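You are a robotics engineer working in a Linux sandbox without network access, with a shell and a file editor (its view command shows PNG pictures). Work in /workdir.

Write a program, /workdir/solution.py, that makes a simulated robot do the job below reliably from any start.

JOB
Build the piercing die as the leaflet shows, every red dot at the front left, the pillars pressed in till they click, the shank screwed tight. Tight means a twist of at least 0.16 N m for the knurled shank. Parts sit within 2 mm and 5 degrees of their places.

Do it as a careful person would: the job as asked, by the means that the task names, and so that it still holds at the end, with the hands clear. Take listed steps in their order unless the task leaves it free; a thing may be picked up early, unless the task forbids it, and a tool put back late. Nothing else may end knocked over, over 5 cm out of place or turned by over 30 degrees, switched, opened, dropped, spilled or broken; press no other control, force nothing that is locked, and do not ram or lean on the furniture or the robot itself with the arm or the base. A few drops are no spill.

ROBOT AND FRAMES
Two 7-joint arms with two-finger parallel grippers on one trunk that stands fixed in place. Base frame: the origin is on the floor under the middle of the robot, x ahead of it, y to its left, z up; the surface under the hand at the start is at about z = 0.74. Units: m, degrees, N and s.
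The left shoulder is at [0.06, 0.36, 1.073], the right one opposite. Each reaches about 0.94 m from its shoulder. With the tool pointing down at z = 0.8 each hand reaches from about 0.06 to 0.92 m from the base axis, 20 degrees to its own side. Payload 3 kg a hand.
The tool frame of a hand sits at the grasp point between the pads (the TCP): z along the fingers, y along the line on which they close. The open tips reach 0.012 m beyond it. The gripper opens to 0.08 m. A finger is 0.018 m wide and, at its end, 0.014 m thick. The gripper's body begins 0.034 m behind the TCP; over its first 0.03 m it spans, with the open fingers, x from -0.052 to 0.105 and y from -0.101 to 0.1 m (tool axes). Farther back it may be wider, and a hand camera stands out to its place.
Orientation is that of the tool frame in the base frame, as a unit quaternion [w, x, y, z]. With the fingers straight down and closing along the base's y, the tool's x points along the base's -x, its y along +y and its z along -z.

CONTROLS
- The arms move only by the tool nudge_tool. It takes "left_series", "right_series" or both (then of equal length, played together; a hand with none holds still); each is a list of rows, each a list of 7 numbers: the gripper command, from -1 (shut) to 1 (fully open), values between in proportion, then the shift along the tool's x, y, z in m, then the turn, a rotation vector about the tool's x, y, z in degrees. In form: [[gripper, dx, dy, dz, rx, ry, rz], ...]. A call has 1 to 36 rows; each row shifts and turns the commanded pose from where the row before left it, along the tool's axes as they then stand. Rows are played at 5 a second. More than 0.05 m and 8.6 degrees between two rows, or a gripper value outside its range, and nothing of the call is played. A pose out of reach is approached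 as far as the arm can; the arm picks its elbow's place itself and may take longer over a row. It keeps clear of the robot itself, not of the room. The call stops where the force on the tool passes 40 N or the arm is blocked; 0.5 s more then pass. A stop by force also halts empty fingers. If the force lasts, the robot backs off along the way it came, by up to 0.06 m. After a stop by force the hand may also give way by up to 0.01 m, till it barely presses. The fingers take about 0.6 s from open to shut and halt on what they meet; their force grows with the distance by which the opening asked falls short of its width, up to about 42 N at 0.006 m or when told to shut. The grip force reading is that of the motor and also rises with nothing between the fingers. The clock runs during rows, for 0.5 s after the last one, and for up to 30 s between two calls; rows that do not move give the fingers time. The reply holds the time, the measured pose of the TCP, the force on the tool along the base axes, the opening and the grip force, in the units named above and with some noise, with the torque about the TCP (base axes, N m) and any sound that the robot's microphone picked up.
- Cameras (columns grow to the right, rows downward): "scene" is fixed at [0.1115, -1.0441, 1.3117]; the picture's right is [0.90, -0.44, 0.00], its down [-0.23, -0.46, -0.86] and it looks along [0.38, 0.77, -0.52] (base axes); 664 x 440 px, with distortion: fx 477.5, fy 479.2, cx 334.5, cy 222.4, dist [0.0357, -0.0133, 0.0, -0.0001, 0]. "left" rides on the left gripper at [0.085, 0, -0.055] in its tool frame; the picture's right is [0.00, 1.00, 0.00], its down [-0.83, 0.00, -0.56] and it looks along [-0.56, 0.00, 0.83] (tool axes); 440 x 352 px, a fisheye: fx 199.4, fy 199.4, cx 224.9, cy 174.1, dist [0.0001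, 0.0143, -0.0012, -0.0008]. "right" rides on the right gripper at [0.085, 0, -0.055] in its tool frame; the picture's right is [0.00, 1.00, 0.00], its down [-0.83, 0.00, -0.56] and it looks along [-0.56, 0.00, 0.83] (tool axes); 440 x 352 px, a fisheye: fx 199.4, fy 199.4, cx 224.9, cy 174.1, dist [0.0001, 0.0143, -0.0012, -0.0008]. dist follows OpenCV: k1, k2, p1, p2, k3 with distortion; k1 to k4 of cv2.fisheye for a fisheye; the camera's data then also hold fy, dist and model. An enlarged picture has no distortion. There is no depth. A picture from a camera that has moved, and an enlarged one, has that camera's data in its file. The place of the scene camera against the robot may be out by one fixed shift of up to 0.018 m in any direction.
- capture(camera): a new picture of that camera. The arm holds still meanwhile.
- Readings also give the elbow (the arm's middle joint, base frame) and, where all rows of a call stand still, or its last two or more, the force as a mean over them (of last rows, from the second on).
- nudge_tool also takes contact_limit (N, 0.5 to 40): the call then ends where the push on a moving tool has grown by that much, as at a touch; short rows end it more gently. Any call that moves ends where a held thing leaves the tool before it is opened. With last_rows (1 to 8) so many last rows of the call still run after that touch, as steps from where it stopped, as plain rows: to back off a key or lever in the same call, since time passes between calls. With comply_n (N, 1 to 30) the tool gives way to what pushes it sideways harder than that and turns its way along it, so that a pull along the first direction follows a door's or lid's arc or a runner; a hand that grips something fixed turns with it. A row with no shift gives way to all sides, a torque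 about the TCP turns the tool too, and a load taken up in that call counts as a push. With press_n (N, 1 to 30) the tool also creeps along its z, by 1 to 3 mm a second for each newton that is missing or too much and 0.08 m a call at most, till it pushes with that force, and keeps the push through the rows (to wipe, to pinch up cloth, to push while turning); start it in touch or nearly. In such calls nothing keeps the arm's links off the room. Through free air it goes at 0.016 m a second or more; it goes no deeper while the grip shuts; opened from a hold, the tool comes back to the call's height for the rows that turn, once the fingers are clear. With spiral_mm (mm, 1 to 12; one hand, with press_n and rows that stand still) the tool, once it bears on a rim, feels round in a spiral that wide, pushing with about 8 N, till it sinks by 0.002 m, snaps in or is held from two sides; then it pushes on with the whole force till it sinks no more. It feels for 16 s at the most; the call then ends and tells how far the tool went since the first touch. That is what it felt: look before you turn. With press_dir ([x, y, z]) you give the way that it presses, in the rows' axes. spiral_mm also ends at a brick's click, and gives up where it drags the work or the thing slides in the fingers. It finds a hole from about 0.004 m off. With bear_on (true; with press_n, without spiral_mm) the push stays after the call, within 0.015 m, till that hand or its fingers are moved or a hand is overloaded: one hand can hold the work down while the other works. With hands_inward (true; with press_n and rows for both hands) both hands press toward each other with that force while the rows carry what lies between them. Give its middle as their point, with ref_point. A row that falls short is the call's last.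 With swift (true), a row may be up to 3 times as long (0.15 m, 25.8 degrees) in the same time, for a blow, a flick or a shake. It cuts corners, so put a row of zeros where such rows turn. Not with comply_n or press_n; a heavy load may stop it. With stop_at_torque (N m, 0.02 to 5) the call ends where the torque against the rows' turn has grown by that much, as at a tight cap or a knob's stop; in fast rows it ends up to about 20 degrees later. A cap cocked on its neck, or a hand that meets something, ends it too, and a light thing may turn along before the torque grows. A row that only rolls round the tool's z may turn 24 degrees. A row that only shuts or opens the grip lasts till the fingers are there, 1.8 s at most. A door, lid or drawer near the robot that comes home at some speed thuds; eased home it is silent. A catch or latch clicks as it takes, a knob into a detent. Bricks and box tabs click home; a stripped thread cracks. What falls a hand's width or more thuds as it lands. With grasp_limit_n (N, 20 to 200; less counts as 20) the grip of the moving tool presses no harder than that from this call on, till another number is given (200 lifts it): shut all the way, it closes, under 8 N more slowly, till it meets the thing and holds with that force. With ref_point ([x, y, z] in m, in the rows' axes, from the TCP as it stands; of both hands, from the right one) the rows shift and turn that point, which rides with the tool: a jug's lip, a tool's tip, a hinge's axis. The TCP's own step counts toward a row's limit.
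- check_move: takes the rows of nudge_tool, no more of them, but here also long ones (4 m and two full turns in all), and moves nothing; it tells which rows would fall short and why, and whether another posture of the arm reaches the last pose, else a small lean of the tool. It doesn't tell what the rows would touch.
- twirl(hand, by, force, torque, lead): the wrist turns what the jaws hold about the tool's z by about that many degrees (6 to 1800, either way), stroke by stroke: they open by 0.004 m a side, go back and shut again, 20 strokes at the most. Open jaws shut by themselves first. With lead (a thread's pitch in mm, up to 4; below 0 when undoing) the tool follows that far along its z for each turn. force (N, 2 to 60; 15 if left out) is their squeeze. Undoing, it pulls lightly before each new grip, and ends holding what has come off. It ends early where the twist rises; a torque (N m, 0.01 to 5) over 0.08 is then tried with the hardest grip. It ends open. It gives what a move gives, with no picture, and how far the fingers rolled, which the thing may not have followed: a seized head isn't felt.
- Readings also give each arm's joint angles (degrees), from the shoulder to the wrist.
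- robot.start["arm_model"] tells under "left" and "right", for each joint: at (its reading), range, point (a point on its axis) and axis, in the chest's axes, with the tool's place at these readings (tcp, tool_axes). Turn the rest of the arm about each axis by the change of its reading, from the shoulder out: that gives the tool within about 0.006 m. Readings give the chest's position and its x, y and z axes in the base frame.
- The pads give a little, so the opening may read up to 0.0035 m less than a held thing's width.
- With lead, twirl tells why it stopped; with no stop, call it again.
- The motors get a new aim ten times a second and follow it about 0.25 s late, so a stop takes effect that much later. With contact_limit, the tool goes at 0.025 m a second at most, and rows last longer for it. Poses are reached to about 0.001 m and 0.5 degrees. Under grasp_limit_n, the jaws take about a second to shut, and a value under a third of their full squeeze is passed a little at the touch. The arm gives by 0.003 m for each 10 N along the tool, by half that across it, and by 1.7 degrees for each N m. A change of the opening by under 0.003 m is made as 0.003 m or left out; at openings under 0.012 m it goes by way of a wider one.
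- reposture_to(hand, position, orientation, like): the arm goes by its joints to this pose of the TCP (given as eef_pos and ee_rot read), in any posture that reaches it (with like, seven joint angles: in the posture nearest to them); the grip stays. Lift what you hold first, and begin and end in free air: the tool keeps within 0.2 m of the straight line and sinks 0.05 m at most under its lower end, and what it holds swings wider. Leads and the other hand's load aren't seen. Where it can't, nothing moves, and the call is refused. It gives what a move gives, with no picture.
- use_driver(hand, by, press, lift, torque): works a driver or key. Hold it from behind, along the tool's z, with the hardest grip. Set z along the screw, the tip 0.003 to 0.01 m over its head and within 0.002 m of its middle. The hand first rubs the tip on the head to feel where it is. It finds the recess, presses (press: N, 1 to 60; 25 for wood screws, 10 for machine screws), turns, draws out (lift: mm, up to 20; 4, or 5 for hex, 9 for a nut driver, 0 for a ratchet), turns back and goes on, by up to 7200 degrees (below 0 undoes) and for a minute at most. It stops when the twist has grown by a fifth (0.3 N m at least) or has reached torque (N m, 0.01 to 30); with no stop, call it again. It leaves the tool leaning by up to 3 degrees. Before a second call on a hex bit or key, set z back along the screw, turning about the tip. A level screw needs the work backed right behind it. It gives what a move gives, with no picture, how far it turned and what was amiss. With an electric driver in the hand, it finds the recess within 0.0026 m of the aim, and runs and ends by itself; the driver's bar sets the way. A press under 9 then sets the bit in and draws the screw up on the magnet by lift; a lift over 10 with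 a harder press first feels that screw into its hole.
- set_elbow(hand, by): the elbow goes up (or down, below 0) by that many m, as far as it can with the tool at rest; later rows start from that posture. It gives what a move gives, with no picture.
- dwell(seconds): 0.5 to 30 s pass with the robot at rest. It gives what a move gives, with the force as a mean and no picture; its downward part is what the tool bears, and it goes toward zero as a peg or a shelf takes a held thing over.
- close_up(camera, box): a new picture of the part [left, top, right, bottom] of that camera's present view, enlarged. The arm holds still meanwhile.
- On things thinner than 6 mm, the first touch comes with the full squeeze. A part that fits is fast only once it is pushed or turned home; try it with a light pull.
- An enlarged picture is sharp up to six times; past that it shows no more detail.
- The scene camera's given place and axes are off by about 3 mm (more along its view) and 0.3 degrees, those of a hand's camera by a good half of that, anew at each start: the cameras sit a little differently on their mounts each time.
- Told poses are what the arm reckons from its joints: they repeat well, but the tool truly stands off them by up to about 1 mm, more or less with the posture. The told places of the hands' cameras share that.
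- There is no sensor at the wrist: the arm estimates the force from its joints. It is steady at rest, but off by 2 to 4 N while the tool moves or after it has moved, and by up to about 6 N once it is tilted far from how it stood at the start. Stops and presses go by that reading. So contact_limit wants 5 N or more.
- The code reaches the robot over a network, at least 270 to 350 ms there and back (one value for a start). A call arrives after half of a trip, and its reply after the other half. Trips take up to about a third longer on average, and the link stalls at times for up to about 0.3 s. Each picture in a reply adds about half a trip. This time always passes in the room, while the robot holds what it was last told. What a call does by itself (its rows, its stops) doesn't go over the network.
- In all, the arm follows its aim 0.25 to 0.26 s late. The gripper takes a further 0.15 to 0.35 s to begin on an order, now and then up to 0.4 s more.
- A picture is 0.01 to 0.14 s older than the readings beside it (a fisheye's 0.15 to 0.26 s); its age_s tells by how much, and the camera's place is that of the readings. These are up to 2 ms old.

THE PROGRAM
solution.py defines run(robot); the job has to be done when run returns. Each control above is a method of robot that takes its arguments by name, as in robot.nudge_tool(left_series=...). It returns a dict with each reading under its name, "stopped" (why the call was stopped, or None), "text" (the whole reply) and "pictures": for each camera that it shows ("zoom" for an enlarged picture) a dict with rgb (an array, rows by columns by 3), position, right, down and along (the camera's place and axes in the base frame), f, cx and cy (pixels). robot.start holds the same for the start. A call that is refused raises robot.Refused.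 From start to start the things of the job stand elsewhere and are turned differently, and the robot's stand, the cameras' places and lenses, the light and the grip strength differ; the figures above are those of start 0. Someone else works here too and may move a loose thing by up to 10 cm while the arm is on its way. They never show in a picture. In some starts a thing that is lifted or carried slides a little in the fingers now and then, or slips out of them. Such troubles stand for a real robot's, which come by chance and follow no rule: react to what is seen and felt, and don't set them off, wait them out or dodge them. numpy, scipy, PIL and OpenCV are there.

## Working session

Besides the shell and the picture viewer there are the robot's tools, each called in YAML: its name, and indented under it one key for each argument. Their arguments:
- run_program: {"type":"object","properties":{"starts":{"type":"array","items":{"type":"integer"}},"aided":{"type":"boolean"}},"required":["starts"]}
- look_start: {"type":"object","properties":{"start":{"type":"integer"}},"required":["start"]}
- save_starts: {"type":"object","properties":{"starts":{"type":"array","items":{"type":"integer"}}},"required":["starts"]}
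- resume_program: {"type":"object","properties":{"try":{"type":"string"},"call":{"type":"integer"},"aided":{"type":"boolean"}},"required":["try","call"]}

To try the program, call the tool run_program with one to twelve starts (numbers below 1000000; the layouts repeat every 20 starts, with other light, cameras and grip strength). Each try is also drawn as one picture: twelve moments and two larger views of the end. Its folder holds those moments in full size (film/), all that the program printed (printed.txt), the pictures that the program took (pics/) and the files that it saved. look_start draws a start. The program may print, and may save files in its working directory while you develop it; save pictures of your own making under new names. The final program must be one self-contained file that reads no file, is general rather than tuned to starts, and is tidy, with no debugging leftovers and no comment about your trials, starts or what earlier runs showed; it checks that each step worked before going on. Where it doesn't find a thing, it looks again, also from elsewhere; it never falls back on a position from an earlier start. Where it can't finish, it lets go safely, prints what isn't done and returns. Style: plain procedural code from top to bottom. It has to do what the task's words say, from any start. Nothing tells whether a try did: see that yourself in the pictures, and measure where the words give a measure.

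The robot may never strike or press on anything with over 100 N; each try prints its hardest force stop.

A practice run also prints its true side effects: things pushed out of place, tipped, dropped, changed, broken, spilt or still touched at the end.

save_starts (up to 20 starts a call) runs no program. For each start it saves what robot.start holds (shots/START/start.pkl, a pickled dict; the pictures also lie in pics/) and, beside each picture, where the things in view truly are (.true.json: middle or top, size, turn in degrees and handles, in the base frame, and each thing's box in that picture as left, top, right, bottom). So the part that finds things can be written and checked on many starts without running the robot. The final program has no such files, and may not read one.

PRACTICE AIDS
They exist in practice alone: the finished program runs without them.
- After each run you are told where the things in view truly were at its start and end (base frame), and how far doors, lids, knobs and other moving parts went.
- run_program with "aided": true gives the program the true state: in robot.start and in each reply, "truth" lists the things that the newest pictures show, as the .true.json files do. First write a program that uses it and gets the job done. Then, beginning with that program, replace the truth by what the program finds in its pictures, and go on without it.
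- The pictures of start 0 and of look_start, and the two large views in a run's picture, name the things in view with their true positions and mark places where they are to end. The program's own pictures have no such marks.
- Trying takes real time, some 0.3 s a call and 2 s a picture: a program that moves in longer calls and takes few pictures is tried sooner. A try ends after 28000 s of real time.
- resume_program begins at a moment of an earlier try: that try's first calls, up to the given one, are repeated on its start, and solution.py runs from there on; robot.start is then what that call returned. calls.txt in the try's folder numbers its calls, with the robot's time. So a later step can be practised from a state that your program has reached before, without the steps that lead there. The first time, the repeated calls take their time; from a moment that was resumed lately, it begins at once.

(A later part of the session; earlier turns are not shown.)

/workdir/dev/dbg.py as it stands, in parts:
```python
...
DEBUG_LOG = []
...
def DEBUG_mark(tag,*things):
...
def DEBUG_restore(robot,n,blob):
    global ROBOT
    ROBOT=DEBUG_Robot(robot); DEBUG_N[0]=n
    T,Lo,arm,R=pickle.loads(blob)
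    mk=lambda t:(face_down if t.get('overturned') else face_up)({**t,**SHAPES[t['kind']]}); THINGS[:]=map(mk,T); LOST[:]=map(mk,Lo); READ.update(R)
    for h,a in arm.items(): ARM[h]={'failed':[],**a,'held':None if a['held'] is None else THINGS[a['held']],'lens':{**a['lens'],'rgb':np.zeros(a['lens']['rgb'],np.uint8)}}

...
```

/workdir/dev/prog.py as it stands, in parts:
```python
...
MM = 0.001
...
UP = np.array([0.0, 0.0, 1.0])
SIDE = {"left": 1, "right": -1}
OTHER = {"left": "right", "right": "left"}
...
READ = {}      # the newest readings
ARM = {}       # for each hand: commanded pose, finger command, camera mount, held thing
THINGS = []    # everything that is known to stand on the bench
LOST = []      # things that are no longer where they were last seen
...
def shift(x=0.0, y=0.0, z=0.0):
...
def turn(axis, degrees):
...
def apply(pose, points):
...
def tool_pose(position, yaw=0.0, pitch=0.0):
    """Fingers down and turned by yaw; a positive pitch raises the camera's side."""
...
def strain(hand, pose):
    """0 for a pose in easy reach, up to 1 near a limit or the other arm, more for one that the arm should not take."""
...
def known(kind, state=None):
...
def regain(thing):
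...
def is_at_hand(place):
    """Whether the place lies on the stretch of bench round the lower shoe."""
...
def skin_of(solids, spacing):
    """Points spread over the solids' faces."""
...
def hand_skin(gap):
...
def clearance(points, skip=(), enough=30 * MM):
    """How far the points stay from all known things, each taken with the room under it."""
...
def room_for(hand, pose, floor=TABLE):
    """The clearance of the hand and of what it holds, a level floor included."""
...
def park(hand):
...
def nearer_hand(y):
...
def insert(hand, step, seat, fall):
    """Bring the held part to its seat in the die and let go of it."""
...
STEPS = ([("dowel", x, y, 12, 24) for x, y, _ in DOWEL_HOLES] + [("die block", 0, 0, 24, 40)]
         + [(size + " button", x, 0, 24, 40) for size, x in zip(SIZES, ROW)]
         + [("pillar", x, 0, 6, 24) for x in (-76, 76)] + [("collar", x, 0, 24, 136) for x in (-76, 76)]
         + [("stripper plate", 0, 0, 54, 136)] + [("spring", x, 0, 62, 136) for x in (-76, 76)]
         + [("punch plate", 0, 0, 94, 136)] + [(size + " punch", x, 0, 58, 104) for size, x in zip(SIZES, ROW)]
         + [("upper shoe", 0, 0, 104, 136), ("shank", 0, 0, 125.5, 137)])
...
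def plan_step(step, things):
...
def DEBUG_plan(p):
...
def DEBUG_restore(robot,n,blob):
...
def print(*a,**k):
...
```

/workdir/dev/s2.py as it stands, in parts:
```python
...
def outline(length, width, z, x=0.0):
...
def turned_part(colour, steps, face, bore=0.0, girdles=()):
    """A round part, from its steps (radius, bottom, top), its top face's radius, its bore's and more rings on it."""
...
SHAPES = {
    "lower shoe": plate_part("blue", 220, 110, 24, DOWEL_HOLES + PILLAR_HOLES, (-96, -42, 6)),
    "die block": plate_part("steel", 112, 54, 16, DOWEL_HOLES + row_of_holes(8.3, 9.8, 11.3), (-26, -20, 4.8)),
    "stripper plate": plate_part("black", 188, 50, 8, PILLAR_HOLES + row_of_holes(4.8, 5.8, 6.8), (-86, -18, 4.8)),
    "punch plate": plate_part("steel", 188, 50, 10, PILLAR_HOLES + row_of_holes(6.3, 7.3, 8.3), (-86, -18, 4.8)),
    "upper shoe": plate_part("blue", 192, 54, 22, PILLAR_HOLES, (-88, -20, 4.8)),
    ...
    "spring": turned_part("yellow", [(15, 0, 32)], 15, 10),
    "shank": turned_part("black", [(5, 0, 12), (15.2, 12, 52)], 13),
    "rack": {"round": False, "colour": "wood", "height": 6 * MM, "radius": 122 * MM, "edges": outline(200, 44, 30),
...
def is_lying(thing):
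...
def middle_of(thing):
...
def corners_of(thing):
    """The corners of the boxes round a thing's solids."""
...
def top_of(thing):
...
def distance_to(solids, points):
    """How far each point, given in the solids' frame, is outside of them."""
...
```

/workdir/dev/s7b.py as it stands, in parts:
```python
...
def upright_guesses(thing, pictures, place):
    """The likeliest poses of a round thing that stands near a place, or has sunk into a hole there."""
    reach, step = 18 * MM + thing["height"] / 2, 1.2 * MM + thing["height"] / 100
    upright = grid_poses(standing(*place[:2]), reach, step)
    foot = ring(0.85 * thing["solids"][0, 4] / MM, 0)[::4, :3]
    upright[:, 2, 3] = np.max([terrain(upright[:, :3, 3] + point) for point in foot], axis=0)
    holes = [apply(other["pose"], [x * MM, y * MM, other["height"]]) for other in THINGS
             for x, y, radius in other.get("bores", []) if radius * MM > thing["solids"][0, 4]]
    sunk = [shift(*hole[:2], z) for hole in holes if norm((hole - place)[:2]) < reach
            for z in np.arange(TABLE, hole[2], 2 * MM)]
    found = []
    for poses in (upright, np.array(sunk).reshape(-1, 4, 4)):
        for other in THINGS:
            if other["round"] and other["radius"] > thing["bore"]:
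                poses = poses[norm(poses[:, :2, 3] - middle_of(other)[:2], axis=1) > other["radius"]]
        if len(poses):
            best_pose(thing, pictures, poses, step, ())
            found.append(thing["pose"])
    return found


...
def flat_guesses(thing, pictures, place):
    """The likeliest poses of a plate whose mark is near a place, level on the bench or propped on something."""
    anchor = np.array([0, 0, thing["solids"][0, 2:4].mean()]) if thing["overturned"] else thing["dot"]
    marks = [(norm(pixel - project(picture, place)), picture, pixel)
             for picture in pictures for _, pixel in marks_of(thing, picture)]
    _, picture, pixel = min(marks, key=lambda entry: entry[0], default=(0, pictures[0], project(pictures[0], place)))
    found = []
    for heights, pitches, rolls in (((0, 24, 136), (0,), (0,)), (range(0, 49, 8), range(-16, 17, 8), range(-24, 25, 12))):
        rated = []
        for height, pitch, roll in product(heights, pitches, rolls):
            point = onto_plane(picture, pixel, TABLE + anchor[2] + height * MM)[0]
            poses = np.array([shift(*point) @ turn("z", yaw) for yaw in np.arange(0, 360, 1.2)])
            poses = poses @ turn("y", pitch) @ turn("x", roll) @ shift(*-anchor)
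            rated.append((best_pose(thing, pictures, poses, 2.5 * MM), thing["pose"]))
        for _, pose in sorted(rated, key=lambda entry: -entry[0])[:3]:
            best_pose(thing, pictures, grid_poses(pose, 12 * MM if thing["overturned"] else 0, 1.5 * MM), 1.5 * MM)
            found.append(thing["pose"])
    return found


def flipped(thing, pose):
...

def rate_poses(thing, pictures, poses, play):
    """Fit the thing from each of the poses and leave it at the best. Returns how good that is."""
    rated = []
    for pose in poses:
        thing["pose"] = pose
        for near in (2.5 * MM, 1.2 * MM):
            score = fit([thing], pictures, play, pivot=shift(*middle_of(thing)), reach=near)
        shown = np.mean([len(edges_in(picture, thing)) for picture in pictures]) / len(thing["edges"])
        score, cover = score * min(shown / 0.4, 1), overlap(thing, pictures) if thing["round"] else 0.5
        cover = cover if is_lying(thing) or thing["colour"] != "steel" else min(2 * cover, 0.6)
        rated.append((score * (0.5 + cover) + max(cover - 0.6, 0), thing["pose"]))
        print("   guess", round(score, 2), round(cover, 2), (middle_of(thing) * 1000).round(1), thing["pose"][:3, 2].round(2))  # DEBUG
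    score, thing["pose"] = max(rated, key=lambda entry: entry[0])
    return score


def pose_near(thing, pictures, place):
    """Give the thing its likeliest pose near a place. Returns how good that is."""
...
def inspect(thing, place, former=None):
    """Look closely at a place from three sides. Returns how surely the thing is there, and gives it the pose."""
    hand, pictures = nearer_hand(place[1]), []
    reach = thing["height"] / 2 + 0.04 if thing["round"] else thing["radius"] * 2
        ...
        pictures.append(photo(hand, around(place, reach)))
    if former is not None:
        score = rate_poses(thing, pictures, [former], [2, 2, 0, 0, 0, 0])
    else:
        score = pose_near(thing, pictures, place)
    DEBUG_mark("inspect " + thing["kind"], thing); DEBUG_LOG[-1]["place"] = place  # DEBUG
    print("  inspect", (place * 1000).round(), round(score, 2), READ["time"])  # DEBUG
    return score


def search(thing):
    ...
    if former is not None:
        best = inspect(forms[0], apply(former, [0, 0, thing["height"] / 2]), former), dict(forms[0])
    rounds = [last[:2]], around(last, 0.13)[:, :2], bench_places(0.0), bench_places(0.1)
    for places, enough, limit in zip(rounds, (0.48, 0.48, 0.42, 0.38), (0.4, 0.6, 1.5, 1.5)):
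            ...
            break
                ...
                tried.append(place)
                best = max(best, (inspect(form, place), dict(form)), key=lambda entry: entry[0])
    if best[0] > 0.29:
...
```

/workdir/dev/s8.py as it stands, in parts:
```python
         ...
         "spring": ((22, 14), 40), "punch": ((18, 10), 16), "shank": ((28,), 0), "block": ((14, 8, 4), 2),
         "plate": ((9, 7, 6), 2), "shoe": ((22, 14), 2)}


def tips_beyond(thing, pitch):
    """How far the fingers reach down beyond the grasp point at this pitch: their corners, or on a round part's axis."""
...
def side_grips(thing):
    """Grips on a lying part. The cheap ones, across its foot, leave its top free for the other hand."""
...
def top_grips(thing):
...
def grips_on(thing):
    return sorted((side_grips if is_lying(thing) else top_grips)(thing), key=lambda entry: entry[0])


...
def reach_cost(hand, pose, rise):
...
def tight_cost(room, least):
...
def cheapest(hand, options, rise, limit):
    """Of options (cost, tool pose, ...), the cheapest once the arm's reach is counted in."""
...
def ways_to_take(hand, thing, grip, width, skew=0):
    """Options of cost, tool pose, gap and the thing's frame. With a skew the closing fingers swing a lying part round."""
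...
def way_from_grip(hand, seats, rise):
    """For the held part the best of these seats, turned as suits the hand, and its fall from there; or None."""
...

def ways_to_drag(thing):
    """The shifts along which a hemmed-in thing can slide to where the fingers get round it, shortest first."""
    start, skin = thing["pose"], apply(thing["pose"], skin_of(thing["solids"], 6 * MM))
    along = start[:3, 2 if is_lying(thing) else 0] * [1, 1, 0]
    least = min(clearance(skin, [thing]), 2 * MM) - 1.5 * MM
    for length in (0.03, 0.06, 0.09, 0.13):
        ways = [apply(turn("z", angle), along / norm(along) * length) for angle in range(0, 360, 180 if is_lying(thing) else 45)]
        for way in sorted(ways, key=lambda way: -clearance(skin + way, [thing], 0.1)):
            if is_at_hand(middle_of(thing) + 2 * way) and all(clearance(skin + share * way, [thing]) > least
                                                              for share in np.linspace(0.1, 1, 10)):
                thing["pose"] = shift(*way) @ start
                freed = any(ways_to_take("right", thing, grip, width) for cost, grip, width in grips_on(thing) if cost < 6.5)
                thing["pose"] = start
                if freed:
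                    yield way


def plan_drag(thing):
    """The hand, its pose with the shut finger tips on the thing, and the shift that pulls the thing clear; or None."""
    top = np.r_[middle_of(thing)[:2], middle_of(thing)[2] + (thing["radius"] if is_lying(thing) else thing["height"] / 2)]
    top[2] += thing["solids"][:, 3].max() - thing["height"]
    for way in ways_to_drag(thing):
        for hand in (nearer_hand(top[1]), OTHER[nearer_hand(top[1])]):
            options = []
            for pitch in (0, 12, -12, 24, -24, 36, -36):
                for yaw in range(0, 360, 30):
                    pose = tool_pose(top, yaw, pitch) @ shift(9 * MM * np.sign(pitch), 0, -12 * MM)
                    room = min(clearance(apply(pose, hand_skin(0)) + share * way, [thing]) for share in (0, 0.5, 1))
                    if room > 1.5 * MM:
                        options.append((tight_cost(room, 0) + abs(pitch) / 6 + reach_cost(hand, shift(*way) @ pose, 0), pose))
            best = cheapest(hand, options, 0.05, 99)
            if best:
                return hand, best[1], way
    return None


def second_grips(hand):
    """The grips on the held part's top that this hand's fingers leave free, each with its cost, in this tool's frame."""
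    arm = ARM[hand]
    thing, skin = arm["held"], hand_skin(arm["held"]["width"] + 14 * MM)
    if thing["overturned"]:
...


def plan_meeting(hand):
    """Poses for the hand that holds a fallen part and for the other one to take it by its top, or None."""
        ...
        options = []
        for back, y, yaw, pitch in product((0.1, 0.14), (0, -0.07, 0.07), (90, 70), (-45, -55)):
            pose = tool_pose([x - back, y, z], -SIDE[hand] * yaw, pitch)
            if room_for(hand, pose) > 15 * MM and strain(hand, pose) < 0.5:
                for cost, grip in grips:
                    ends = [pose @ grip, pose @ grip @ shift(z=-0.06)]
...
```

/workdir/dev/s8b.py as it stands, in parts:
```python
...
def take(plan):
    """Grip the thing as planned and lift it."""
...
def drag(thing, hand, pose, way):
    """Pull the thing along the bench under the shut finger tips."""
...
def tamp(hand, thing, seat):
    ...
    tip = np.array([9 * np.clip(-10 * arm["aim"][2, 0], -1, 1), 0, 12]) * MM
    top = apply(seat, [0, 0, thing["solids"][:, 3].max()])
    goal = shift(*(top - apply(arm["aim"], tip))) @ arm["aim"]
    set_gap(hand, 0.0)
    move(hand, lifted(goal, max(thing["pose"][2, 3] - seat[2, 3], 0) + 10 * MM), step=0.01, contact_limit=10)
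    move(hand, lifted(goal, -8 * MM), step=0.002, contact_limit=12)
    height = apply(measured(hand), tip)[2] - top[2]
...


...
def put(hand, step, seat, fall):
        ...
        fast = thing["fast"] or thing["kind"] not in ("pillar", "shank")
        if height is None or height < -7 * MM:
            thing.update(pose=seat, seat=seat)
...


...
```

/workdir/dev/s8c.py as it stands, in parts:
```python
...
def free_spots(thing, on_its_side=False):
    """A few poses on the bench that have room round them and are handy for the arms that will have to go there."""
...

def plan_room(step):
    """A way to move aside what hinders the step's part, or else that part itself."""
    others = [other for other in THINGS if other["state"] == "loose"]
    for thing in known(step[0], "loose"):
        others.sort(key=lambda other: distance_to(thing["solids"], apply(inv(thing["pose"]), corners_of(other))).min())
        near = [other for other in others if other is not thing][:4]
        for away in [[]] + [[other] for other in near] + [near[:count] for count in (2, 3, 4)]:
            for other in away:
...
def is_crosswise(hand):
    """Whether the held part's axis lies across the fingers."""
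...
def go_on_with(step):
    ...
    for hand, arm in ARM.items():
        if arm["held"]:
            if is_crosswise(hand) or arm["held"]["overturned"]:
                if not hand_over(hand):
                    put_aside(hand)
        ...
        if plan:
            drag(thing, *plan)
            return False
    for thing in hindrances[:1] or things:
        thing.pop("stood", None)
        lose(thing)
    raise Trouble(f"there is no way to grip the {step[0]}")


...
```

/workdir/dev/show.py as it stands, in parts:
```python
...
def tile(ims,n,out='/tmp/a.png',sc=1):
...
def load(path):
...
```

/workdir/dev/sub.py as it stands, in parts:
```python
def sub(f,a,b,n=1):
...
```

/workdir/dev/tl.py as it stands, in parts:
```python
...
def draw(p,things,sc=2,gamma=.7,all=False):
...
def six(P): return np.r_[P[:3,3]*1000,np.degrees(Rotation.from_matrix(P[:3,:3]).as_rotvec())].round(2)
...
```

View /tmp/a.png

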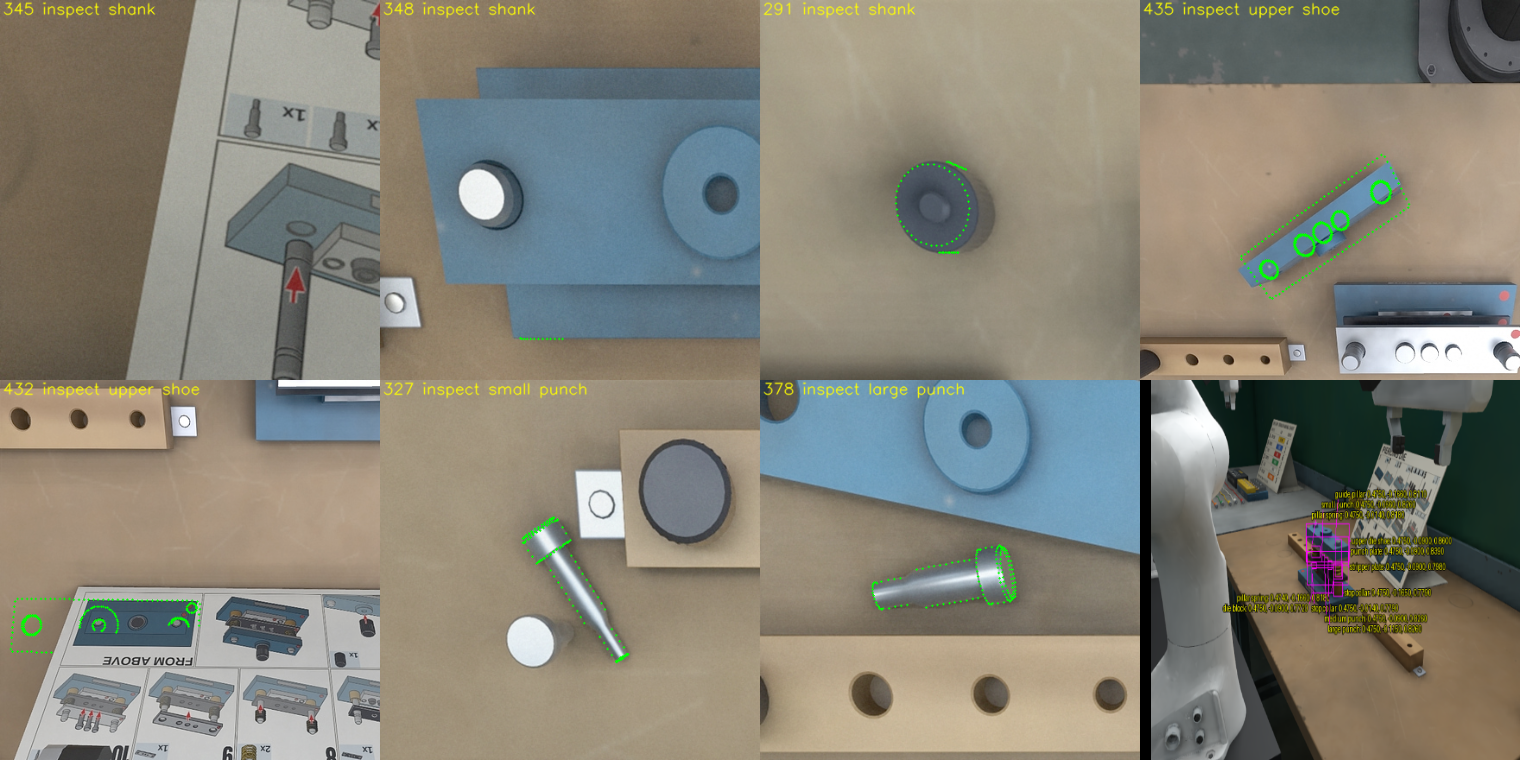

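```bash
cd /workdir/dev; cat s4.py; cat > st.py <<'E'
from tl import *
def state(run,tag,t):
    S=[s for s in pickle.load(open(f'/workdir/runs/{run}/states.pkl','rb')) if tag in (None,s[0])]
    k=min(range(len(S)),key=lambda k:abs(pickle.loads(S[k][-1])[3]['time']-t)); s=S[k]
    DEBUG_restore(None,0,s[-1]); print(run,s[0],k,'call',s[1],'step',s[2],READ['time']); return s
E
cat > /tmp/t514.py <<'E'
import sys; sys.path.insert(0,'/workdir/dev')
from st import *
s=state('036_start514','search',1800)
t=LOST[0]; regain(t); print(t['kind'],six(t['pose']),t['state'])
print([(o['kind'],o['state'],six(o['pose'])[:3]) for o in THINGS if o['state']!='fitted'])
print(plan_step(STEPS[14],[t]))
for o in THINGS:
    if o['kind'] in('medium punch','large punch','shank'): o['state']='held'; p=plan_step(STEPS[14],[t]); print(o['kind'],p and DEBUG_plan(p))
E
OMP_NUM_THREADS=1 python3 /tmp/t514.py
```

```text
# ---------------------------------------------------------------- fitting shapes to pictures

def through_bores(thing, eye, points):
    """Which points the eye sees through a hole in the plate; all in the plate's frame."""
    clear = np.zeros(len(points), bool)
    rays = (points - eye) / np.minimum(points[:, 2:] - eye[2], -1e-6)
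    ends = [eye + rays * (np.maximum(z, points[:, 2:]) - eye[2]) for z in (0, thing["height"])]
    for x, y, radius in thing.get("bores", []):
        clear |= np.all([norm(end[:, :2] / MM - [x, y], axis=1) < radius - 1.6 for end in ends], axis=0)
    return clear


def in_sight(picture, points, own=None, others=THINGS):
    """Which points lie in the picture with nothing known before them."""
    pixels = project(picture, points)
    seen = (pixels > 3).all(1) & (pixels < np.array(picture["rgb"].shape[1::-1]) - 4).all(1)
    if not seen.any():
        return seen
    eye, middle = picture["pose"][:3, 3], points[seen].mean(0)
    ray, spread = middle - eye, norm(points[seen] - middle, axis=1).max()
    hand = {"pose": picture["tool"], "solids": hand_solids(picture["width"])[:8]}
    screens = [(hand, 0 if own and own["state"] == "held" else MM, 0)]
    for thing in others:
        away = thing["pose"][:3, 3] - eye
        aside = norm(away - ray * np.clip(away @ ray / (ray @ ray), 0, 1))
        if thing is not own and aside < spread + thing["radius"] + thing["height"]:
            screens.append((thing, 0.5 * MM, 0.3 * MM))
    if own is not None:
        screens.append((own, -0.7 * MM, 5 * MM if "coils" in own else 1.2 * MM))
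    for thing, grow, trim in screens:
        if seen.any():
            back = inv(thing["pose"])
            own_eye, own_points = apply(back, eye), apply(back, points[seen])
            hidden = blocked(thing["solids"], own_eye, own_points, grow, trim)
            if "bores" in thing and thing["state"] == "held" and thing is not own:
                hidden &= ~through_bores(thing, own_eye, own_points)
            seen[seen] = ~hidden
    return seen


def showing(pictures, point, reach):
    """The pictures that may show something within this reach of the point."""
    chosen = []
    for picture in pictures:
        depth = apply(inv(picture["pose"]), point)[2]
        half = np.array(picture["rgb"].shape[1::-1]) / 2
        if depth > 0.01 and (np.abs(project(picture, point) - half) < half + reach * picture["f"] / depth).all():
            chosen.append(picture)
    return chosen


def edges_in(picture, thing, others=THINGS):
    """The thing's edge points that the picture should show, in the thing's frame."""
    edges = [thing["edges"]]
    if thing["round"]:
        eye = apply(inv(thing["pose"]), picture["pose"][:3, 3])
        if "coils" in thing:
            aside = np.cross(thing["coils"][:, 3:], thing["coils"][:, :3] - eye)
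            aside = np.c_[2.4 * MM * aside / norm(aside, axis=1, keepdims=True), 0 * aside]
            edges = [thing["coils"] + aside, thing["coils"] - aside]
        for _, _, low, high, radius, _ in thing["solids"] / MM:
            if np.hypot(*eye[:2]) > 1.3 * radius * MM:
                for side in (-1, 1):
                    angle = np.arctan2(eye[1], eye[0]) + side * np.arccos(radius * MM / np.hypot(*eye[:2]))
                    x, y = radius * np.cos(angle), radius * np.sin(angle)
                    edges.append(line((x, y, low + 2), (x, y, high - 3), 2.5))
    edges = np.vstack(edges)
    return edges[in_sight(picture, apply(thing["pose"], edges[:, :3]), thing, others)]


def smooth(picture):
    if "smooth" not in picture:
        picture["smooth"] = cv2.GaussianBlur(16 * np.sqrt(picture["rgb"].astype(np.float32) + 8), (0, 0), 0.7)
    return picture["smooth"]


def hues(picture):
    """The picture's colours against the bench's."""
    return np.log(smooth(picture) / ARM[picture["hand"]]["bench"])


def stressed(picture):
    """The picture with its hues stressed, and its shadows and highlights subdued."""
    if "stressed" not in picture:
        light = hues(picture).mean(2, keepdims=True)
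        picture["stressed"] = cv2.GaussianBlur(500 * (hues(picture) - light), (0, 0), 0.8) + 50 * light
    return picture["stressed"]


def filter_for(thing):
    return stressed if is_lying(thing) and thing["state"] != "held" else smooth


def pixels_and_normals(picture, pose, edges):
    pixels = project(picture, apply(pose, edges[:, :3]))
    along = project(picture, apply(pose, edges[:, :3] + 0.1 * MM * edges[:, 3:])) - pixels
    along /= norm(along, axis=1, keepdims=True) + 1e-12
    return pixels, along[:, ::-1] * [1, -1]


def nearest_edges(image, pixels, normals, blur):
    """For each pixel, how far along its normal the likeliest edge lies, and how much that counts."""
    steps = np.arange(-int(3 * blur) - 2.5, int(3 * blur) + 2.6, 0.5)
    profile = 0
    for aside in (-1.5, 0, 1.5):
        places = (pixels + aside * normals[:, ::-1] * [-1, 1])[:, None] + steps[:, None] * normals[:, None]
        profile = profile + cv2.remap(image, places.astype(np.float32), None, cv2.INTER_CUBIC,
                                      borderMode=cv2.BORDER_REPLICATE) / 3
    slope = norm(profile[:, 2:] - profile[:, :-2], axis=2)
    before, peak, after = slope[:, :-2], slope[:, 1:-1], slope[:, 2:]
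    offsets = steps[2:-2] + 0.25 * (before - after) / np.minimum(before - 2 * peak + after, -1e-6)
    strength = np.where((peak >= before) & (peak > after) & (peak > 2), peak / (peak + 8), 0)
    weights = strength * np.exp(-0.5 * np.minimum(np.abs(offsets) / blur, 9) ** 2)
    best = weights.argmax(1)[:, None]
    return np.take_along_axis(offsets, best, 1)[:, 0], np.take_along_axis(weights, best, 1)[:, 0]


def leverage(frame, points, forces):
    """How the misfits change with a small shift and turn of the frame that carries the points."""
    forces = forces @ frame[:3, :3]
    return np.c_[forces, np.cross(apply(inv(frame), points), forces)]


def fit(things, pictures, play, pivot=None, reach=1.0 * MM, mount_play=None):
    """Move the things as one till their edges lie on those in the pictures. Returns how well they do, 0 to 1.

    play tells how far they may shift (mm) and turn (degrees) along the axes of the pivot. With mount_play
    the camera's seat on the hand is fitted too.
    """
    pairs = [(picture, thing) for thing in things
             for picture in showing(pictures, top_of(thing), thing["radius"] + thing["height"] / 2)]
    pivot = things[0]["pose"] if pivot is None else pivot
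    units = np.tile(np.r_[[MM] * 3, [np.radians(1)] * 3], 2)
    play = np.r_[play, np.zeros(6) if mount_play is None else mount_play] * units
    moved, score = np.zeros(12), 0.0
    for count, share in enumerate((1, 0.7, 0.5, 0.35, 0.25, 0.15, 0.1, 0, 0, 0)):
        if count in (0, 4):
            shown = [edges_in(picture, thing) for picture, thing in pairs]
        matrix, target, counted = np.eye(12), -moved, []
        for (picture, thing), edges in zip(pairs, shown):
            if len(edges) < 6:
                continue
            points = apply(thing["pose"], edges[:, :3])
            seen = apply(inv(picture["pose"]), points)
            scale = picture["f"] / seen[:, 2].mean()
            pixels, normals = pixels_and_normals(picture, thing["pose"], edges)
            blur = max(max(share * reach, 0.15 * MM) * scale, 0.9)
            offsets, weights = nearest_edges(filter_for(thing)(picture), pixels, normals, blur)
            forces = np.c_[normals, -(normals * seen[:, :2]).sum(1) / seen[:, 2]] * picture["f"] / seen[:, 2:]
            forces = forces @ picture["pose"][:3, :3].T
            rates = np.c_[leverage(pivot, points, forces), -leverage(picture["pose"], points, forces)] * play
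            trust = weights / (1 + (0.3 * MM * scale) ** 2)
            matrix += rates.T @ (rates * trust[:, None])
            target += rates.T @ (trust * offsets)
            counted.append(weights)
        if not counted:
            return 0.0
        step = np.linalg.solve(matrix, target)
        moved += step
        change = pivot @ twist((step * play)[:6]) @ inv(pivot)
        pivot = change @ pivot
        for thing in things:
            thing["pose"] = change @ thing["pose"]
        if mount_play is not None:
            for picture in pictures:
                picture["pose"] = picture["pose"] @ twist((step * play)[6:])
        score = float(np.concatenate(counted).mean())
    return score


036_start514 search 8 call 850 step 14 1799.3
small punch [ 720.61 -533.06  743.01  103.46   28.11 -115.36] loose
[('lower shoe', 'fixed', array([ 624.02, -139.7 ,  740.  ])), ('leaflet', 'fixed', array([ 826.63, -196.72,  740.  ])), ('upper shoe', 'loose', array([ 575.44, -392.84,  740.  ])), ('shank', 'loose', array([ 664.44, -498.92,  758.  ])), ('rack', 'fixed', array([ 664.5 , -424.93,  740.  ])), ('rack', 'fixed', array([665.07, 144.29, 740.  ])), ('medium punch', 'loose', array([ 710.81, -556.54,  740.  ])), ('large punch', 'loose', array([ 595.69, -571.71,  740.  ])), ('small punch', 'loose', array([ 720.61, -533.06,  743.01]))]
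None
shank None
medium punch None
large punch None
```

```bash
cd /workdir/dev; awk '$1>1950 && $1<2002' ../runs/036_start508/moves.txt | sed 's/  */ /g; s/ T \[[^]]*\]//; s/ F \[[^]]*\]//' | cut -c1-170; grep "hand over" ../runs/036_start508/out.txt | tail -3; grep -h "^  after" ../runs/02[5-9]*/out.txt ../runs/03*/out.txt | grep -v "spring\|collar" | sed 's/[][]/ /g' | awk '{z=$NF; if (z<-2.0) print}' | sort | head -30; grep -n "overturned\|face_up\|face_down\|under" s*.py | cut -c1-150
```

```text
1952.1 left {} err [ 3.7 -0.9 8.8] [-0.1 -0.1 -0.3] w 0.028 q [ 43 40 23 101 -19 37 -16] {}
1953.5 left {} err [ 3.1 -1.3 1.8] [-0. -0.2 -0.3] w 0.028 q [ 44 41 22 101 -19 36 -16] {}
1958.0 left {'contact_limit': 12} err [-0.3 -0. 0. ] [-0. -0.1 -0.1] w 0.028 q [ 45 47 20 100 -22 32 -16] {}
1960.8 left {'contact_limit': 9} err [0.1 0.4 0.5] [0.1 0.2 0.3] w 0.028 q [ 46 50 19 98 -22 30 -16] {}
1962.6 left {} err [0.2 0.2 0.4] [0.1 0.1 0.2] w 0.0084 q [ 46 50 19 98 -22 30 -16] {}
1964.8 left {} err [-0.5 0.2 -0.4] [0.1 0.1 0.2] w 0.0084 q [ 46 48 20 99 -22 31 -16] {}
1973.2 left {} err [-0.3 -0.2 -0. ] [ 0.3 0. -0.3] w 0.0084 q [-47 61 54 165 -26 -22 -75] {}
1978.9 right {} err [-0.5 -0.7 0.1] [-0.2 -0.2 -0.4] w 0.0304 q [ 68 4 -12 148 95 20 -145] {}
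1982.5 right {'contact_limit': 8} err [ 0.3 0. -0.6] [ 0.2 -0.1 0.1] w 0.0304 q [ 69 16 -11 140 108 21 -154] {}
1984.3 right {} err [ 0.4 0.1 -0.1] [-0.2 0.3 0.1] w 0.0148 q [ 69 16 -10 140 107 21 -153] {}
1986.2 left {} err [-0.4 -0.1 -0.1] [-0.1 0.1 0. ] w 0.0172 q [-47 61 54 165 -26 -22 -75] {}
1988.3 left {} err [-0.6 -5.5 -4.1] [-0.1 0.1 0. ] w 0.0172 q [-65 57 60 170 -32 -11 -74] stopped in row 7 (left hand): the arm was blocked (arm near {}
1989.7 left {} err [ -26.7 -486.8 -249.6] [ 43.1 -42.7 82.4] w 0.0172 q [-65 57 60 170 -32 -11 -74] stopped in row 1 (left hand): the arm was blocked (arm near {}
1991.3 left {} err [ 0. 0.1 -0.1] [ 0. 0.1 -0.1] w 0.0272 q [-65 57 60 170 -32 -11 -74] {}
1996.1 left {} err [-0.4 0.6 -0.9] [ 0. 0.1 -0.1] w 0.0272 q [-111 46 139 172 50 23 -104] {}
hand over left [334.07  70.   840.   100.84 100.84 -41.77] [  11.      0.     -5.95   49.61   -0.   -173.03] 1735.3
hand over left [334.07  70.   820.    94.15  94.15 -49.01] [  0.     0.    55.   177.27  31.26  -0.  ] 1964.8
hand over right [335.97 -70.   820.   -80.06 114.33  33.16] [  0.     0.    55.   115.7  137.89  -0.  ] 2164.3
  after dowel 0.1  -0.32  0.23 -7.04 
  after large punch 0.16   0.05  0.13 -6.1  
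  after small button 0.24   0.26  0.03 -7.08 
  after small button 0.29   0.17  0.15 -5.94 
  after stripper plate 0.41   0.39  0.51 -6.85 
s1.py:4:of its underside with z up; a plate's x runs along it and its red dot is at -x, -y.
s2.py:44:            "under": plate_face(length, width, height, [(x, -y, r) for x, y, r in holes]),
s2.py:83:SHAPES["upper shoe"]["under"] = plate_face(192, 54, 32, PILLAR_HOLES + row_of_holes(9.3, 10.3, 11.3))
s2.py:84:SHAPES["upper shoe"]["under"]["solids"] = np.array([[0, 0, 10, 32, 96, 27], [0, 0, 0, 10, 19.5, 0]]) * MM
s2.py:103:    return {"kind": kind, "pose": pose, "state": state, "overturned": False, **SHAPES[kind]}
s2.py:106:def face_up(thing):
s2.py:107:    return {**thing, **SHAPES[thing["kind"]], "overturned": False}
s2.py:110:def face_down(plate):
s2.py:111:    return {**plate, **plate["under"], "overturned": True}
s6.py:31:    """How far the points stay from all known things, each taken with the room under it."""
s7b.py:46:    """Where a point that shows at this pixel would be, if it is this high over what lies under it."""
s7b.py:53:    if not (thing["round"] or thing["overturned"]):
s7b.py:63:            marks.append((0.15 * abs(np.log(share / 0.9)) + 0.12 * thing["overturned"], pixel))
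s7b.py:96:    """These poses of a part that lies toward yaw, raised and tilted so that they rest on what is under them."""
s7b.py:157:    anchor = np.array([0, 0, thing["solids"][0, 2:4].mean()]) if thing["overturned"] else thing["dot"]
s7b.py:170:            best_pose(thing, pictures, grid_poses(pose, 12 * MM if thing["overturned"] else 0, 1.5 * MM), 1.5 * MM)
s7b.py:241:    forms = [face_up(thing)] + ([] if thing["round"] else [face_down(thing)])
s7b.py:261:    print("  search", thing["kind"], round(best[0], 2), DEBUG_six(thing["pose"]), "over" * thing["overturned"])  # DEBUG
s8.py:41:        for pitch in (40,) if thing["overturned"] else (0, 8, -8, 16, -16, 24, -24, 32, -32, 40, -40):
s8.py:43:            lean = 0 if thing["overturned"] else (abs(pitch) / 12) ** 1.5 + 0.1 * (pitch < 0)
s8.py:133:            seating = (0, grip, 0) if is_lying(thing) or thing["overturned"] else cheapest(
s8.py:191:    if thing["overturned"]:
s8.py:192:        groups = [[(cost / 9, flipped(thing, arm["grip"]) @ grip) for cost, grip, _ in top_grips(face_up(thing))
s8.py:218:        best = cheapest(other, options, 0.04, 0.9 + 2 * ARM[hand]["held"]["overturned"])
s8b.py:66:    if "dot" in thing and not thing["overturned"]:
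s8b.py:150:    """Pull the thing along the bench under the shut finger tips."""
s8b.py:223:    if thing["overturned"]:
s8b.py:225:        thing.update(face_up(thing))
s8c.py:102:    """Lower the held part till it touches what is under it, and let go."""
s8c.py:121:            if is_crosswise(hand) or arm["held"]["overturned"]:
```

```bash
cd /workdir/dev; python3 - <<'E'
from sub import sub
# forms
sub('s2.py','''    return {"kind": kind, "pose": pose, "state": state, "overturned": False, **SHAPES[kind]}


def face_up(thing):
    return {**thing, **SHAPES[thing["kind"]], "overturned": False}


def face_down(plate):
    return {**plate, **plate["under"], "overturned": True}
''','''    return face_up({"kind": kind, "pose": pose, "state": state})


def face_up(thing):
    return {**thing, **SHAPES[thing["kind"]], "overturned": False, "edgewise": False}


def face_down(plate):
    return {**face_up(plate), **plate["under"], "overturned": True}


def on_edge(plate):
    """The plate as it stands on a long edge, with its top toward -y."""
    plate = face_up(plate)
    (_, _, _, thickness, half_length, half_width), *bosses = plate["solids"]
    length, width = 2 * half_length / MM, 2 * half_width / MM
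    pose, edges = shift(0, thickness / 2, half_width) @ turn("x", 90), np.vstack([plate["edges"], outline(length, width, 0)])
    solids = [[0, 0, 0, 2 * half_width, half_length, thickness / 2]]
    solids += [[0, (thickness - low - high) / 2, half_width - r, half_width + r, r, (high - low) / 2] for _, _, low, high, r, _ in bosses]
    return {**plate, "overturned": True, "edgewise": True, "height": 2 * half_width, "solids": np.array(solids), "holes": [],
            "bores": [], "edges": np.c_[apply(pose, edges[:, :3]), edges[:, 3:] @ pose[:3, :3].T]}
''')
sub('s2.py','''"shank": turned_part("black", [(5, 0, 12), (15.2, 12, 52)], 13),''','''"shank": turned_part("black", [(5, 0, 12), (15.2, 12, 52)], 13, 0, [(15, 12.5), (4.5, 0)]),''')
sub('dbg.py',"(face_down if t.get('overturned') else face_up)","(on_edge if t.get('edgewise') else face_down if t.get('overturned') else face_up)")
# search
sub('s7b.py','''    """The likeliest poses of a round thing that stands near a place, or has sunk into a hole there."""''','''    """The likeliest poses of a round thing that stands near a place, maybe on its head, or has sunk into a hole there."""''')
sub('s7b.py','''    for poses in (upright, np.array(sunk).reshape(-1, 4, 4)):
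''','''    for poses in [upright, np.array(sunk).reshape(-1, 4, 4)] + [flipped(thing, upright)] * (len(thing["solids"]) > 1):
''')
sub('s7b.py','''        cover = cover if is_lying(thing) or thing["colour"] != "steel" else min(2 * cover, 0.6)
''','''        cover = cover if is_lying(thing) or thing["colour"] != "steel" else min(2 * cover, 0.6)
        if is_lying(thing) and is_buried(middle_of(thing)):
            score = cover = 0.0
''')
sub('s7b.py','''def rate_poses(''','''def is_buried(point):
    return any(distance_to(thing["solids"], apply(inv(thing["pose"]), [point]))[0] < -2 * MM
               for thing in THINGS if thing["state"] != "loose" and thing["kind"] != "leaflet")


def rate_poses(''')
sub('s7b.py','''    for heights, pitches, rolls in (((0, 24, 136), (0,), (0,)), (range(0, 49, 8), range(-16, 17, 8), range(-24, 25, 12))):
''','''    level, propped = ((0, 24, 136), (0,), (0,)), (range(0, 49, 8), range(-16, 17, 8), range(-24, 25, 12))
    for heights, pitches, rolls in [level] if thing["edgewise"] else [level, propped]:
''')
sub('s7b.py','''    """Look closely at a place from three sides. Returns how surely the thing is there, and gives it the pose."""''','''    """Look closely at a place from three sides. Returns how surely the thing is there, and a copy of it as it lies."""''')
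sub('s7b.py','''    if former is not None:
        score = rate_poses(thing, pictures, [former], [2, 2, 0, 0, 0, 0])
    else:
        score = pose_near(thing, pictures, place)
    DEBUG_mark("inspect " + thing["kind"], thing); DEBUG_LOG[-1]["place"] = place  # DEBUG
    print("  inspect", (place * 1000).round(), round(score, 2), READ["time"])  # DEBUG
    return score
''','''    forms = [dict(thing)] + ([on_edge(thing)] if thing["overturned"] else [])
    scores = [pose_near(form, pictures, place) if former is None else rate_poses(form, pictures, [former], [2, 2, 0, 0, 0, 0])
              for form in forms]
    DEBUG_mark("inspect " + thing["kind"], forms[np.argmax(scores)]); DEBUG_LOG[-1]["place"] = place  # DEBUG
    print("  inspect", (place * 1000).round(), np.round(scores, 2), READ["time"])  # DEBUG
    return max(scores), forms[np.argmax(scores)]
''')
sub('s7b.py','''        best = inspect(forms[0], apply(former, [0, 0, thing["height"] / 2]), former), dict(forms[0])
''','''        best = inspect(forms[0], apply(former, [0, 0, thing["height"] / 2]), former)
''')
sub('s7b.py','''best = max(best, (inspect(form, place), dict(form)), key=lambda entry: entry[0])''','''best = max(best, inspect(form, place), key=lambda entry: entry[0])''')
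sub('s7b.py','''"over" * thing["overturned"])''','''"over" * thing["overturned"], "edge" * thing["edgewise"])''')
# grips, drags
sub('s8.py','''    return sorted((side_grips if is_lying(thing) else top_grips)(thing), key=lambda entry: entry[0])
''','''    grips = [] if thing["edgewise"] else side_grips(thing) if is_lying(thing) else top_grips(thing)
    return sorted(grips, key=lambda entry: entry[0])
''')
s=open('s8.py').read()
a=s.index('def ways_to_drag'); b=s.index('def second_grips')
s=s[:a]+'''def ways_to_drag(thing):
    """Where to touch a hemmed-in thing, and the shifts that slide it to where the fingers get round it, shortest first."""
    start, skin = thing["pose"], apply(thing["pose"], skin_of(thing["solids"], 6 * MM))
    top = middle_of(thing) + UP * (thing["radius"] if is_lying(thing) else thing["solids"][:, 3].max() - thing["height"] / 2)
    along = start[:3, 2 if is_lying(thing) else 0] * [1, 1, 0]
    least = min(clearance(skin, [thing]), 2 * MM) - 1.5 * MM
    for length in (0.03, 0.06, 0.09, 0.13):
        ways = [apply(turn("z", angle), along / norm(along) * length) for angle in range(0, 360, 180 if is_lying(thing) else 45)]
        for way in sorted(ways, key=lambda way: -clearance(skin + way, [thing], 0.1)):
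            if is_at_hand(top + 2 * way) and all(clearance(skin + share * way, [thing]) > least
                                                 for share in np.linspace(0.1, 1, 10)):
                thing["pose"] = shift(*way) @ start
                freed = any(ways_to_take("right", thing, grip, width) for cost, grip, width in grips_on(thing) if cost < 6.5)
                thing["pose"] = start
                if freed:
                    yield top, way


def ways_to_topple(plate):
    """Where to start beside a plate that stands on its edge, and the shifts that lay it flat, best face up."""
    skin, ways = apply(plate["pose"], skin_of(plate["solids"], 6 * MM)), [side * 0.06 * plate["pose"][:3, 1] for side in (1, -1)]
    ways.sort(key=lambda way: -min(clearance(skin + share * way, [plate], 0) for share in (0.4, 0.9)))
    return [(top_of(plate) - 0.7 * way, way) for way in ways if is_at_hand(top_of(plate) + way)]


def plan_drag(thing):
    """The hand, the pose for its shut finger tips, and the shift that brings the thing to where it can be taken; or None."""
    for top, way in (ways_to_topple if thing["edgewise"] else ways_to_drag)(thing):
        for hand in (nearer_hand(top[1]), OTHER[nearer_hand(top[1])]):
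            options = []
            for (pitch, tip), yaw in product(TOUCHES, range(0, 360, 30)):
                pose = tool_pose(top, yaw, pitch) @ shift(tip * MM, 0, -12 * MM)
                room = min(clearance(apply(pose, hand_skin(0)) + share * way, [thing]) for share in (0, 0.5, 1))
                if room > 1.5 * MM:
                    cost = tight_cost(room, 0) + abs(pitch) / 6 + abs(tip) / 6
                    options.append((cost + reach_cost(hand, shift(*way) @ pose, 0), pose))
            best = cheapest(hand, options, 0.05, 99)
            if best:
                return hand, best[1], way
    return None


'''+s[b:]
s=s.replace('''"plate": ((9, 7, 6), 2), "shoe": ((22, 14), 2)}
''','''"plate": ((9, 7, 6), 2), "shoe": ((22, 14), 2)}
# Ways to touch something with the shut fingers: their pitch, and how far their middle is from the touching point.
TOUCHES = [(0, 0), (0, 6), (0, -6)] + [(side * pitch, side * 9) for pitch in (12, 24, 36) for side in (1, -1)]
''')
s=s.replace('''product((0.1, 0.14), (0, -0.07, 0.07), (90, 70), (-45, -55)):
            pose = tool_pose([x - back, y, z], -SIDE[hand] * yaw, pitch)
            if room_for(hand, pose) > 15 * MM and strain(hand, pose) < 0.5:
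''','''product((0.1, 0.14), (0, -0.07, 0.07), (90, 70), (-45, -55)):
            pose = tool_pose([max(x - back, 0.52 - back), y, z], -SIDE[hand] * yaw, pitch)
            if room_for(hand, pose) > 15 * MM and strain(hand, pose) < 0.5:
''')
open('s8.py','w').write(s)
sub('s8b.py','''    """Pull the thing along the bench under the shut finger tips."""''','''    """Pull the thing along the bench under the shut finger tips, or push it over with them."""''')
sub('s8b.py','''    top = apply(seat, [0, 0, thing["solids"][:, 3].max()])
    goal = shift(*(top - apply(arm["aim"], tip))) @ arm["aim"]
''','''    top = apply(seat, [0, 0, thing["solids"][:, 3].max()])
    goals = [shift(*(top + x * MM * seat[:3, 0] - apply(arm["aim"], tip))) @ arm["aim"]
             for x in ((0,) if thing["round"] else (0, 22, -22))]
    goal = max(goals, key=lambda goal: clearance(apply(goal, hand_skin(0)), [thing], 2 * MM))
''')
sub('s8b.py','''        if height is None or height < -7 * MM:''','''        if height is None or height < (-7 if on_pillar else -4) * MM:''')
sub('s8c.py','''def plan_room(step):
    """A way to move aside what hinders the step's part, or else that part itself."""
    others = [other for other in THINGS if other["state"] == "loose"]
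    for thing in known(step[0], "loose"):
        others.sort(key=lambda other: distance_to(thing["solids"], apply(inv(thing["pose"]), corners_of(other))).min())
        near = [other for other in others if other is not thing][:4]
''','''def neighbours_of(thing):
    """The few loose things that are near enough to hinder a hand at this one, nearest first."""
    gaps = [(distance_to(thing["solids"], apply(inv(thing["pose"]) @ other["pose"], skin_of(other["solids"], 0.02))).min(), other)
            for other in THINGS if other["state"] == "loose" and other is not thing]
    return [other for gap, other in sorted(gaps, key=lambda entry: entry[0]) if gap < 0.13][:4]


def plan_room(step):
    """A way to move aside what hinders the step's part, or else that part itself."""
    for thing in known(step[0], "loose"):
        near = neighbours_of(thing)
''')
sub('s8c.py','''[near[:count] for count in (2, 3, 4)]''','''[near[:count] for count in range(2, len(near) + 1)]''')
sub('s8c.py','''            drag(thing, *plan)
            return False
''','''            drag(thing, *plan)
            return False
        plan = next(filter(None, map(plan_aside, neighbours_of(thing))), None)
        if plan:
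            take(plan)
            return False
''')
sub('s8c.py','''        if arm["held"]:
            if is_crosswise(hand)''','''        if arm["held"]:
            park(OTHER[hand])
            if is_crosswise(hand)''')
E
./build.sh; cat > /tmp/t514.py <<'E'
import sys; sys.path.insert(0,'/workdir/dev')
from st import *
for tt,k in ((1800,14),(2200,16)):
  s=state('036_start514','search',tt)
  t=[x for x in LOST if x['kind']==STEPS[k][0]][0]; regain(t)
  for i in range(4):
    t0=time.time(); p=plan_step(STEPS[k],[t]) or plan_room(STEPS[k]); print('plan',p and (p['thing']['kind'],DEBUG_plan(p)),round(time.time()-t0))
    if p: break
    p=plan_drag(t); print('drag',p and (p[0],six(p[1]),p[2]),round(time.time()-t0))
    if p: break
    p=next(filter(None,map(plan_aside,neighbours_of(t))),None); print('aside',p and p['thing']['kind'],round(time.time()-t0))
    if not p: break
    p['thing']['pose']=free_spots(p['thing'])[0]
E
cat > /tmp/tform.py <<'E'
import sys; sys.path.insert(0,'/workdir/dev')
from st import *
ims=[]
for run,t,form,k in (('036_start512',1893.1,face_up,18),('036_start510',3214.9,on_edge,17),('036_start510',3193.9,on_edge,17),('036_start508',2466.7,face_up,18),('036_start508',2454.4,face_up,18),('036_start508',2593.6,face_up,18)):
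    state(run,'search',t-30); L=pickle.load(open(f'/workdir/runs/{run}/log.pkl','rb'))
    n=min((p for p in L if 'place' in p),key=lambda p:abs(p['time']-t))['n']; P=L[n-2:n+1]
    for p in P: p['rgb']=np.ascontiguousarray(cv2.imdecode(p['jpg'],1)[...,::-1])
    th=form(LOST[0]); t0=time.time()
    import io,contextlib
    with contextlib.redirect_stdout(io.StringIO()): sc=pose_near(th,P,P[-1]['place'])
    print(round(sc,2),six(th['pose']),round(time.time()-t0)); ims.append(cv2.resize(draw(P[0],[th],1),(400,400)))
    if sc>0.4:
        LOST[0].update(th); x=LOST[0]; regain(x); t0=time.time()
        p=plan_step(STEPS[k],[x]); print('plan',p and DEBUG_plan(p),round(time.time()-t0))
        if p:
            h=p['hand']; ARM[h].update(held=x,grip=inv(p['grip']),width=p['width']); x['state']='held'; m=plan_meeting(h); print('meet',m and (six(m[0]),six(m[1])), 'aside',way_from_grip(h,free_spots(x,True),.05) is not None)
        else: p=plan_drag(x); print('drag',p and (p[0],six(p[1]),p[2]),round(time.time()-t0))
tile(ims[:3],3)
E
export OMP_NUM_THREADS=1; python3 /tmp/t514.py > /tmp/tp0.txt 2>&1 & python3 /tmp/tform.py; wait; cat /tmp/tp0.txt
```

```text
036_start512 search 7 call 879 step 18 1838.0
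0.59 [ 626.38 -394.21  791.21 -179.13    4.91   -1.35] 10
plan right cost 9.1 grip [-3.9  0.  26. ] pitch -60 yaw -138 gap 48 t=1838 pic 0 2
meet (array([576.39,  70.  , 840.  , -80.06, 114.33,  33.16]), array([ 584.  ,   90.92,  841.93,   58.39,  125.23, -105.62])) aside True
036_start510 search 21 call 1280 step 17 3170.9
0.57 [ 509.69 -356.45  740.      0.      0.    121.18] 1
plan None 0
drag ('right', array([ 545.62, -334.71,  806.  ,    0.  ,  180.  ,    0.  ]), array([-0.0513, -0.0311,  0.    ])) 1
036_start510 search 21 call 1280 step 17 3170.9
0.33 [ 830.35 -412.    738.6    -1.08    1.4   -89.99] 1
036_start508 search 9 call 1121 step 18 2466.7
0.12 [ 485.03 -167.39  901.21  155.78    6.86  -84.9 ] 11
036_start508 search 8 call 1082 step 18 2394.7
0.3 [ 855.28 -204.78  755.2    76.1    64.61  -76.1 ] 6
036_start508 search 10 call 1164 step 18 2593.6
0.18 [ 510.62 -172.7   815.28 -179.69   -1.12   -9.08] 11
036_start514 search 8 call 850 step 14 1799.3
plan None 40
drag None 45
aside medium punch 46
plan None 17
drag ('right', array([ 696.6 , -547.15,  766.04, -173.87,   46.59,    0.  ]), array([0.0259, 0.0152, 0.    ])) 17
036_start514 search 15 call 980 step 16 2217.4
plan None 11
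drag ('right', array([ 621.48, -444.62,  770.33,    0.  ,  180.  ,    0.  ]), array([-0.0043,  0.0297,  0.    ])) 11
```

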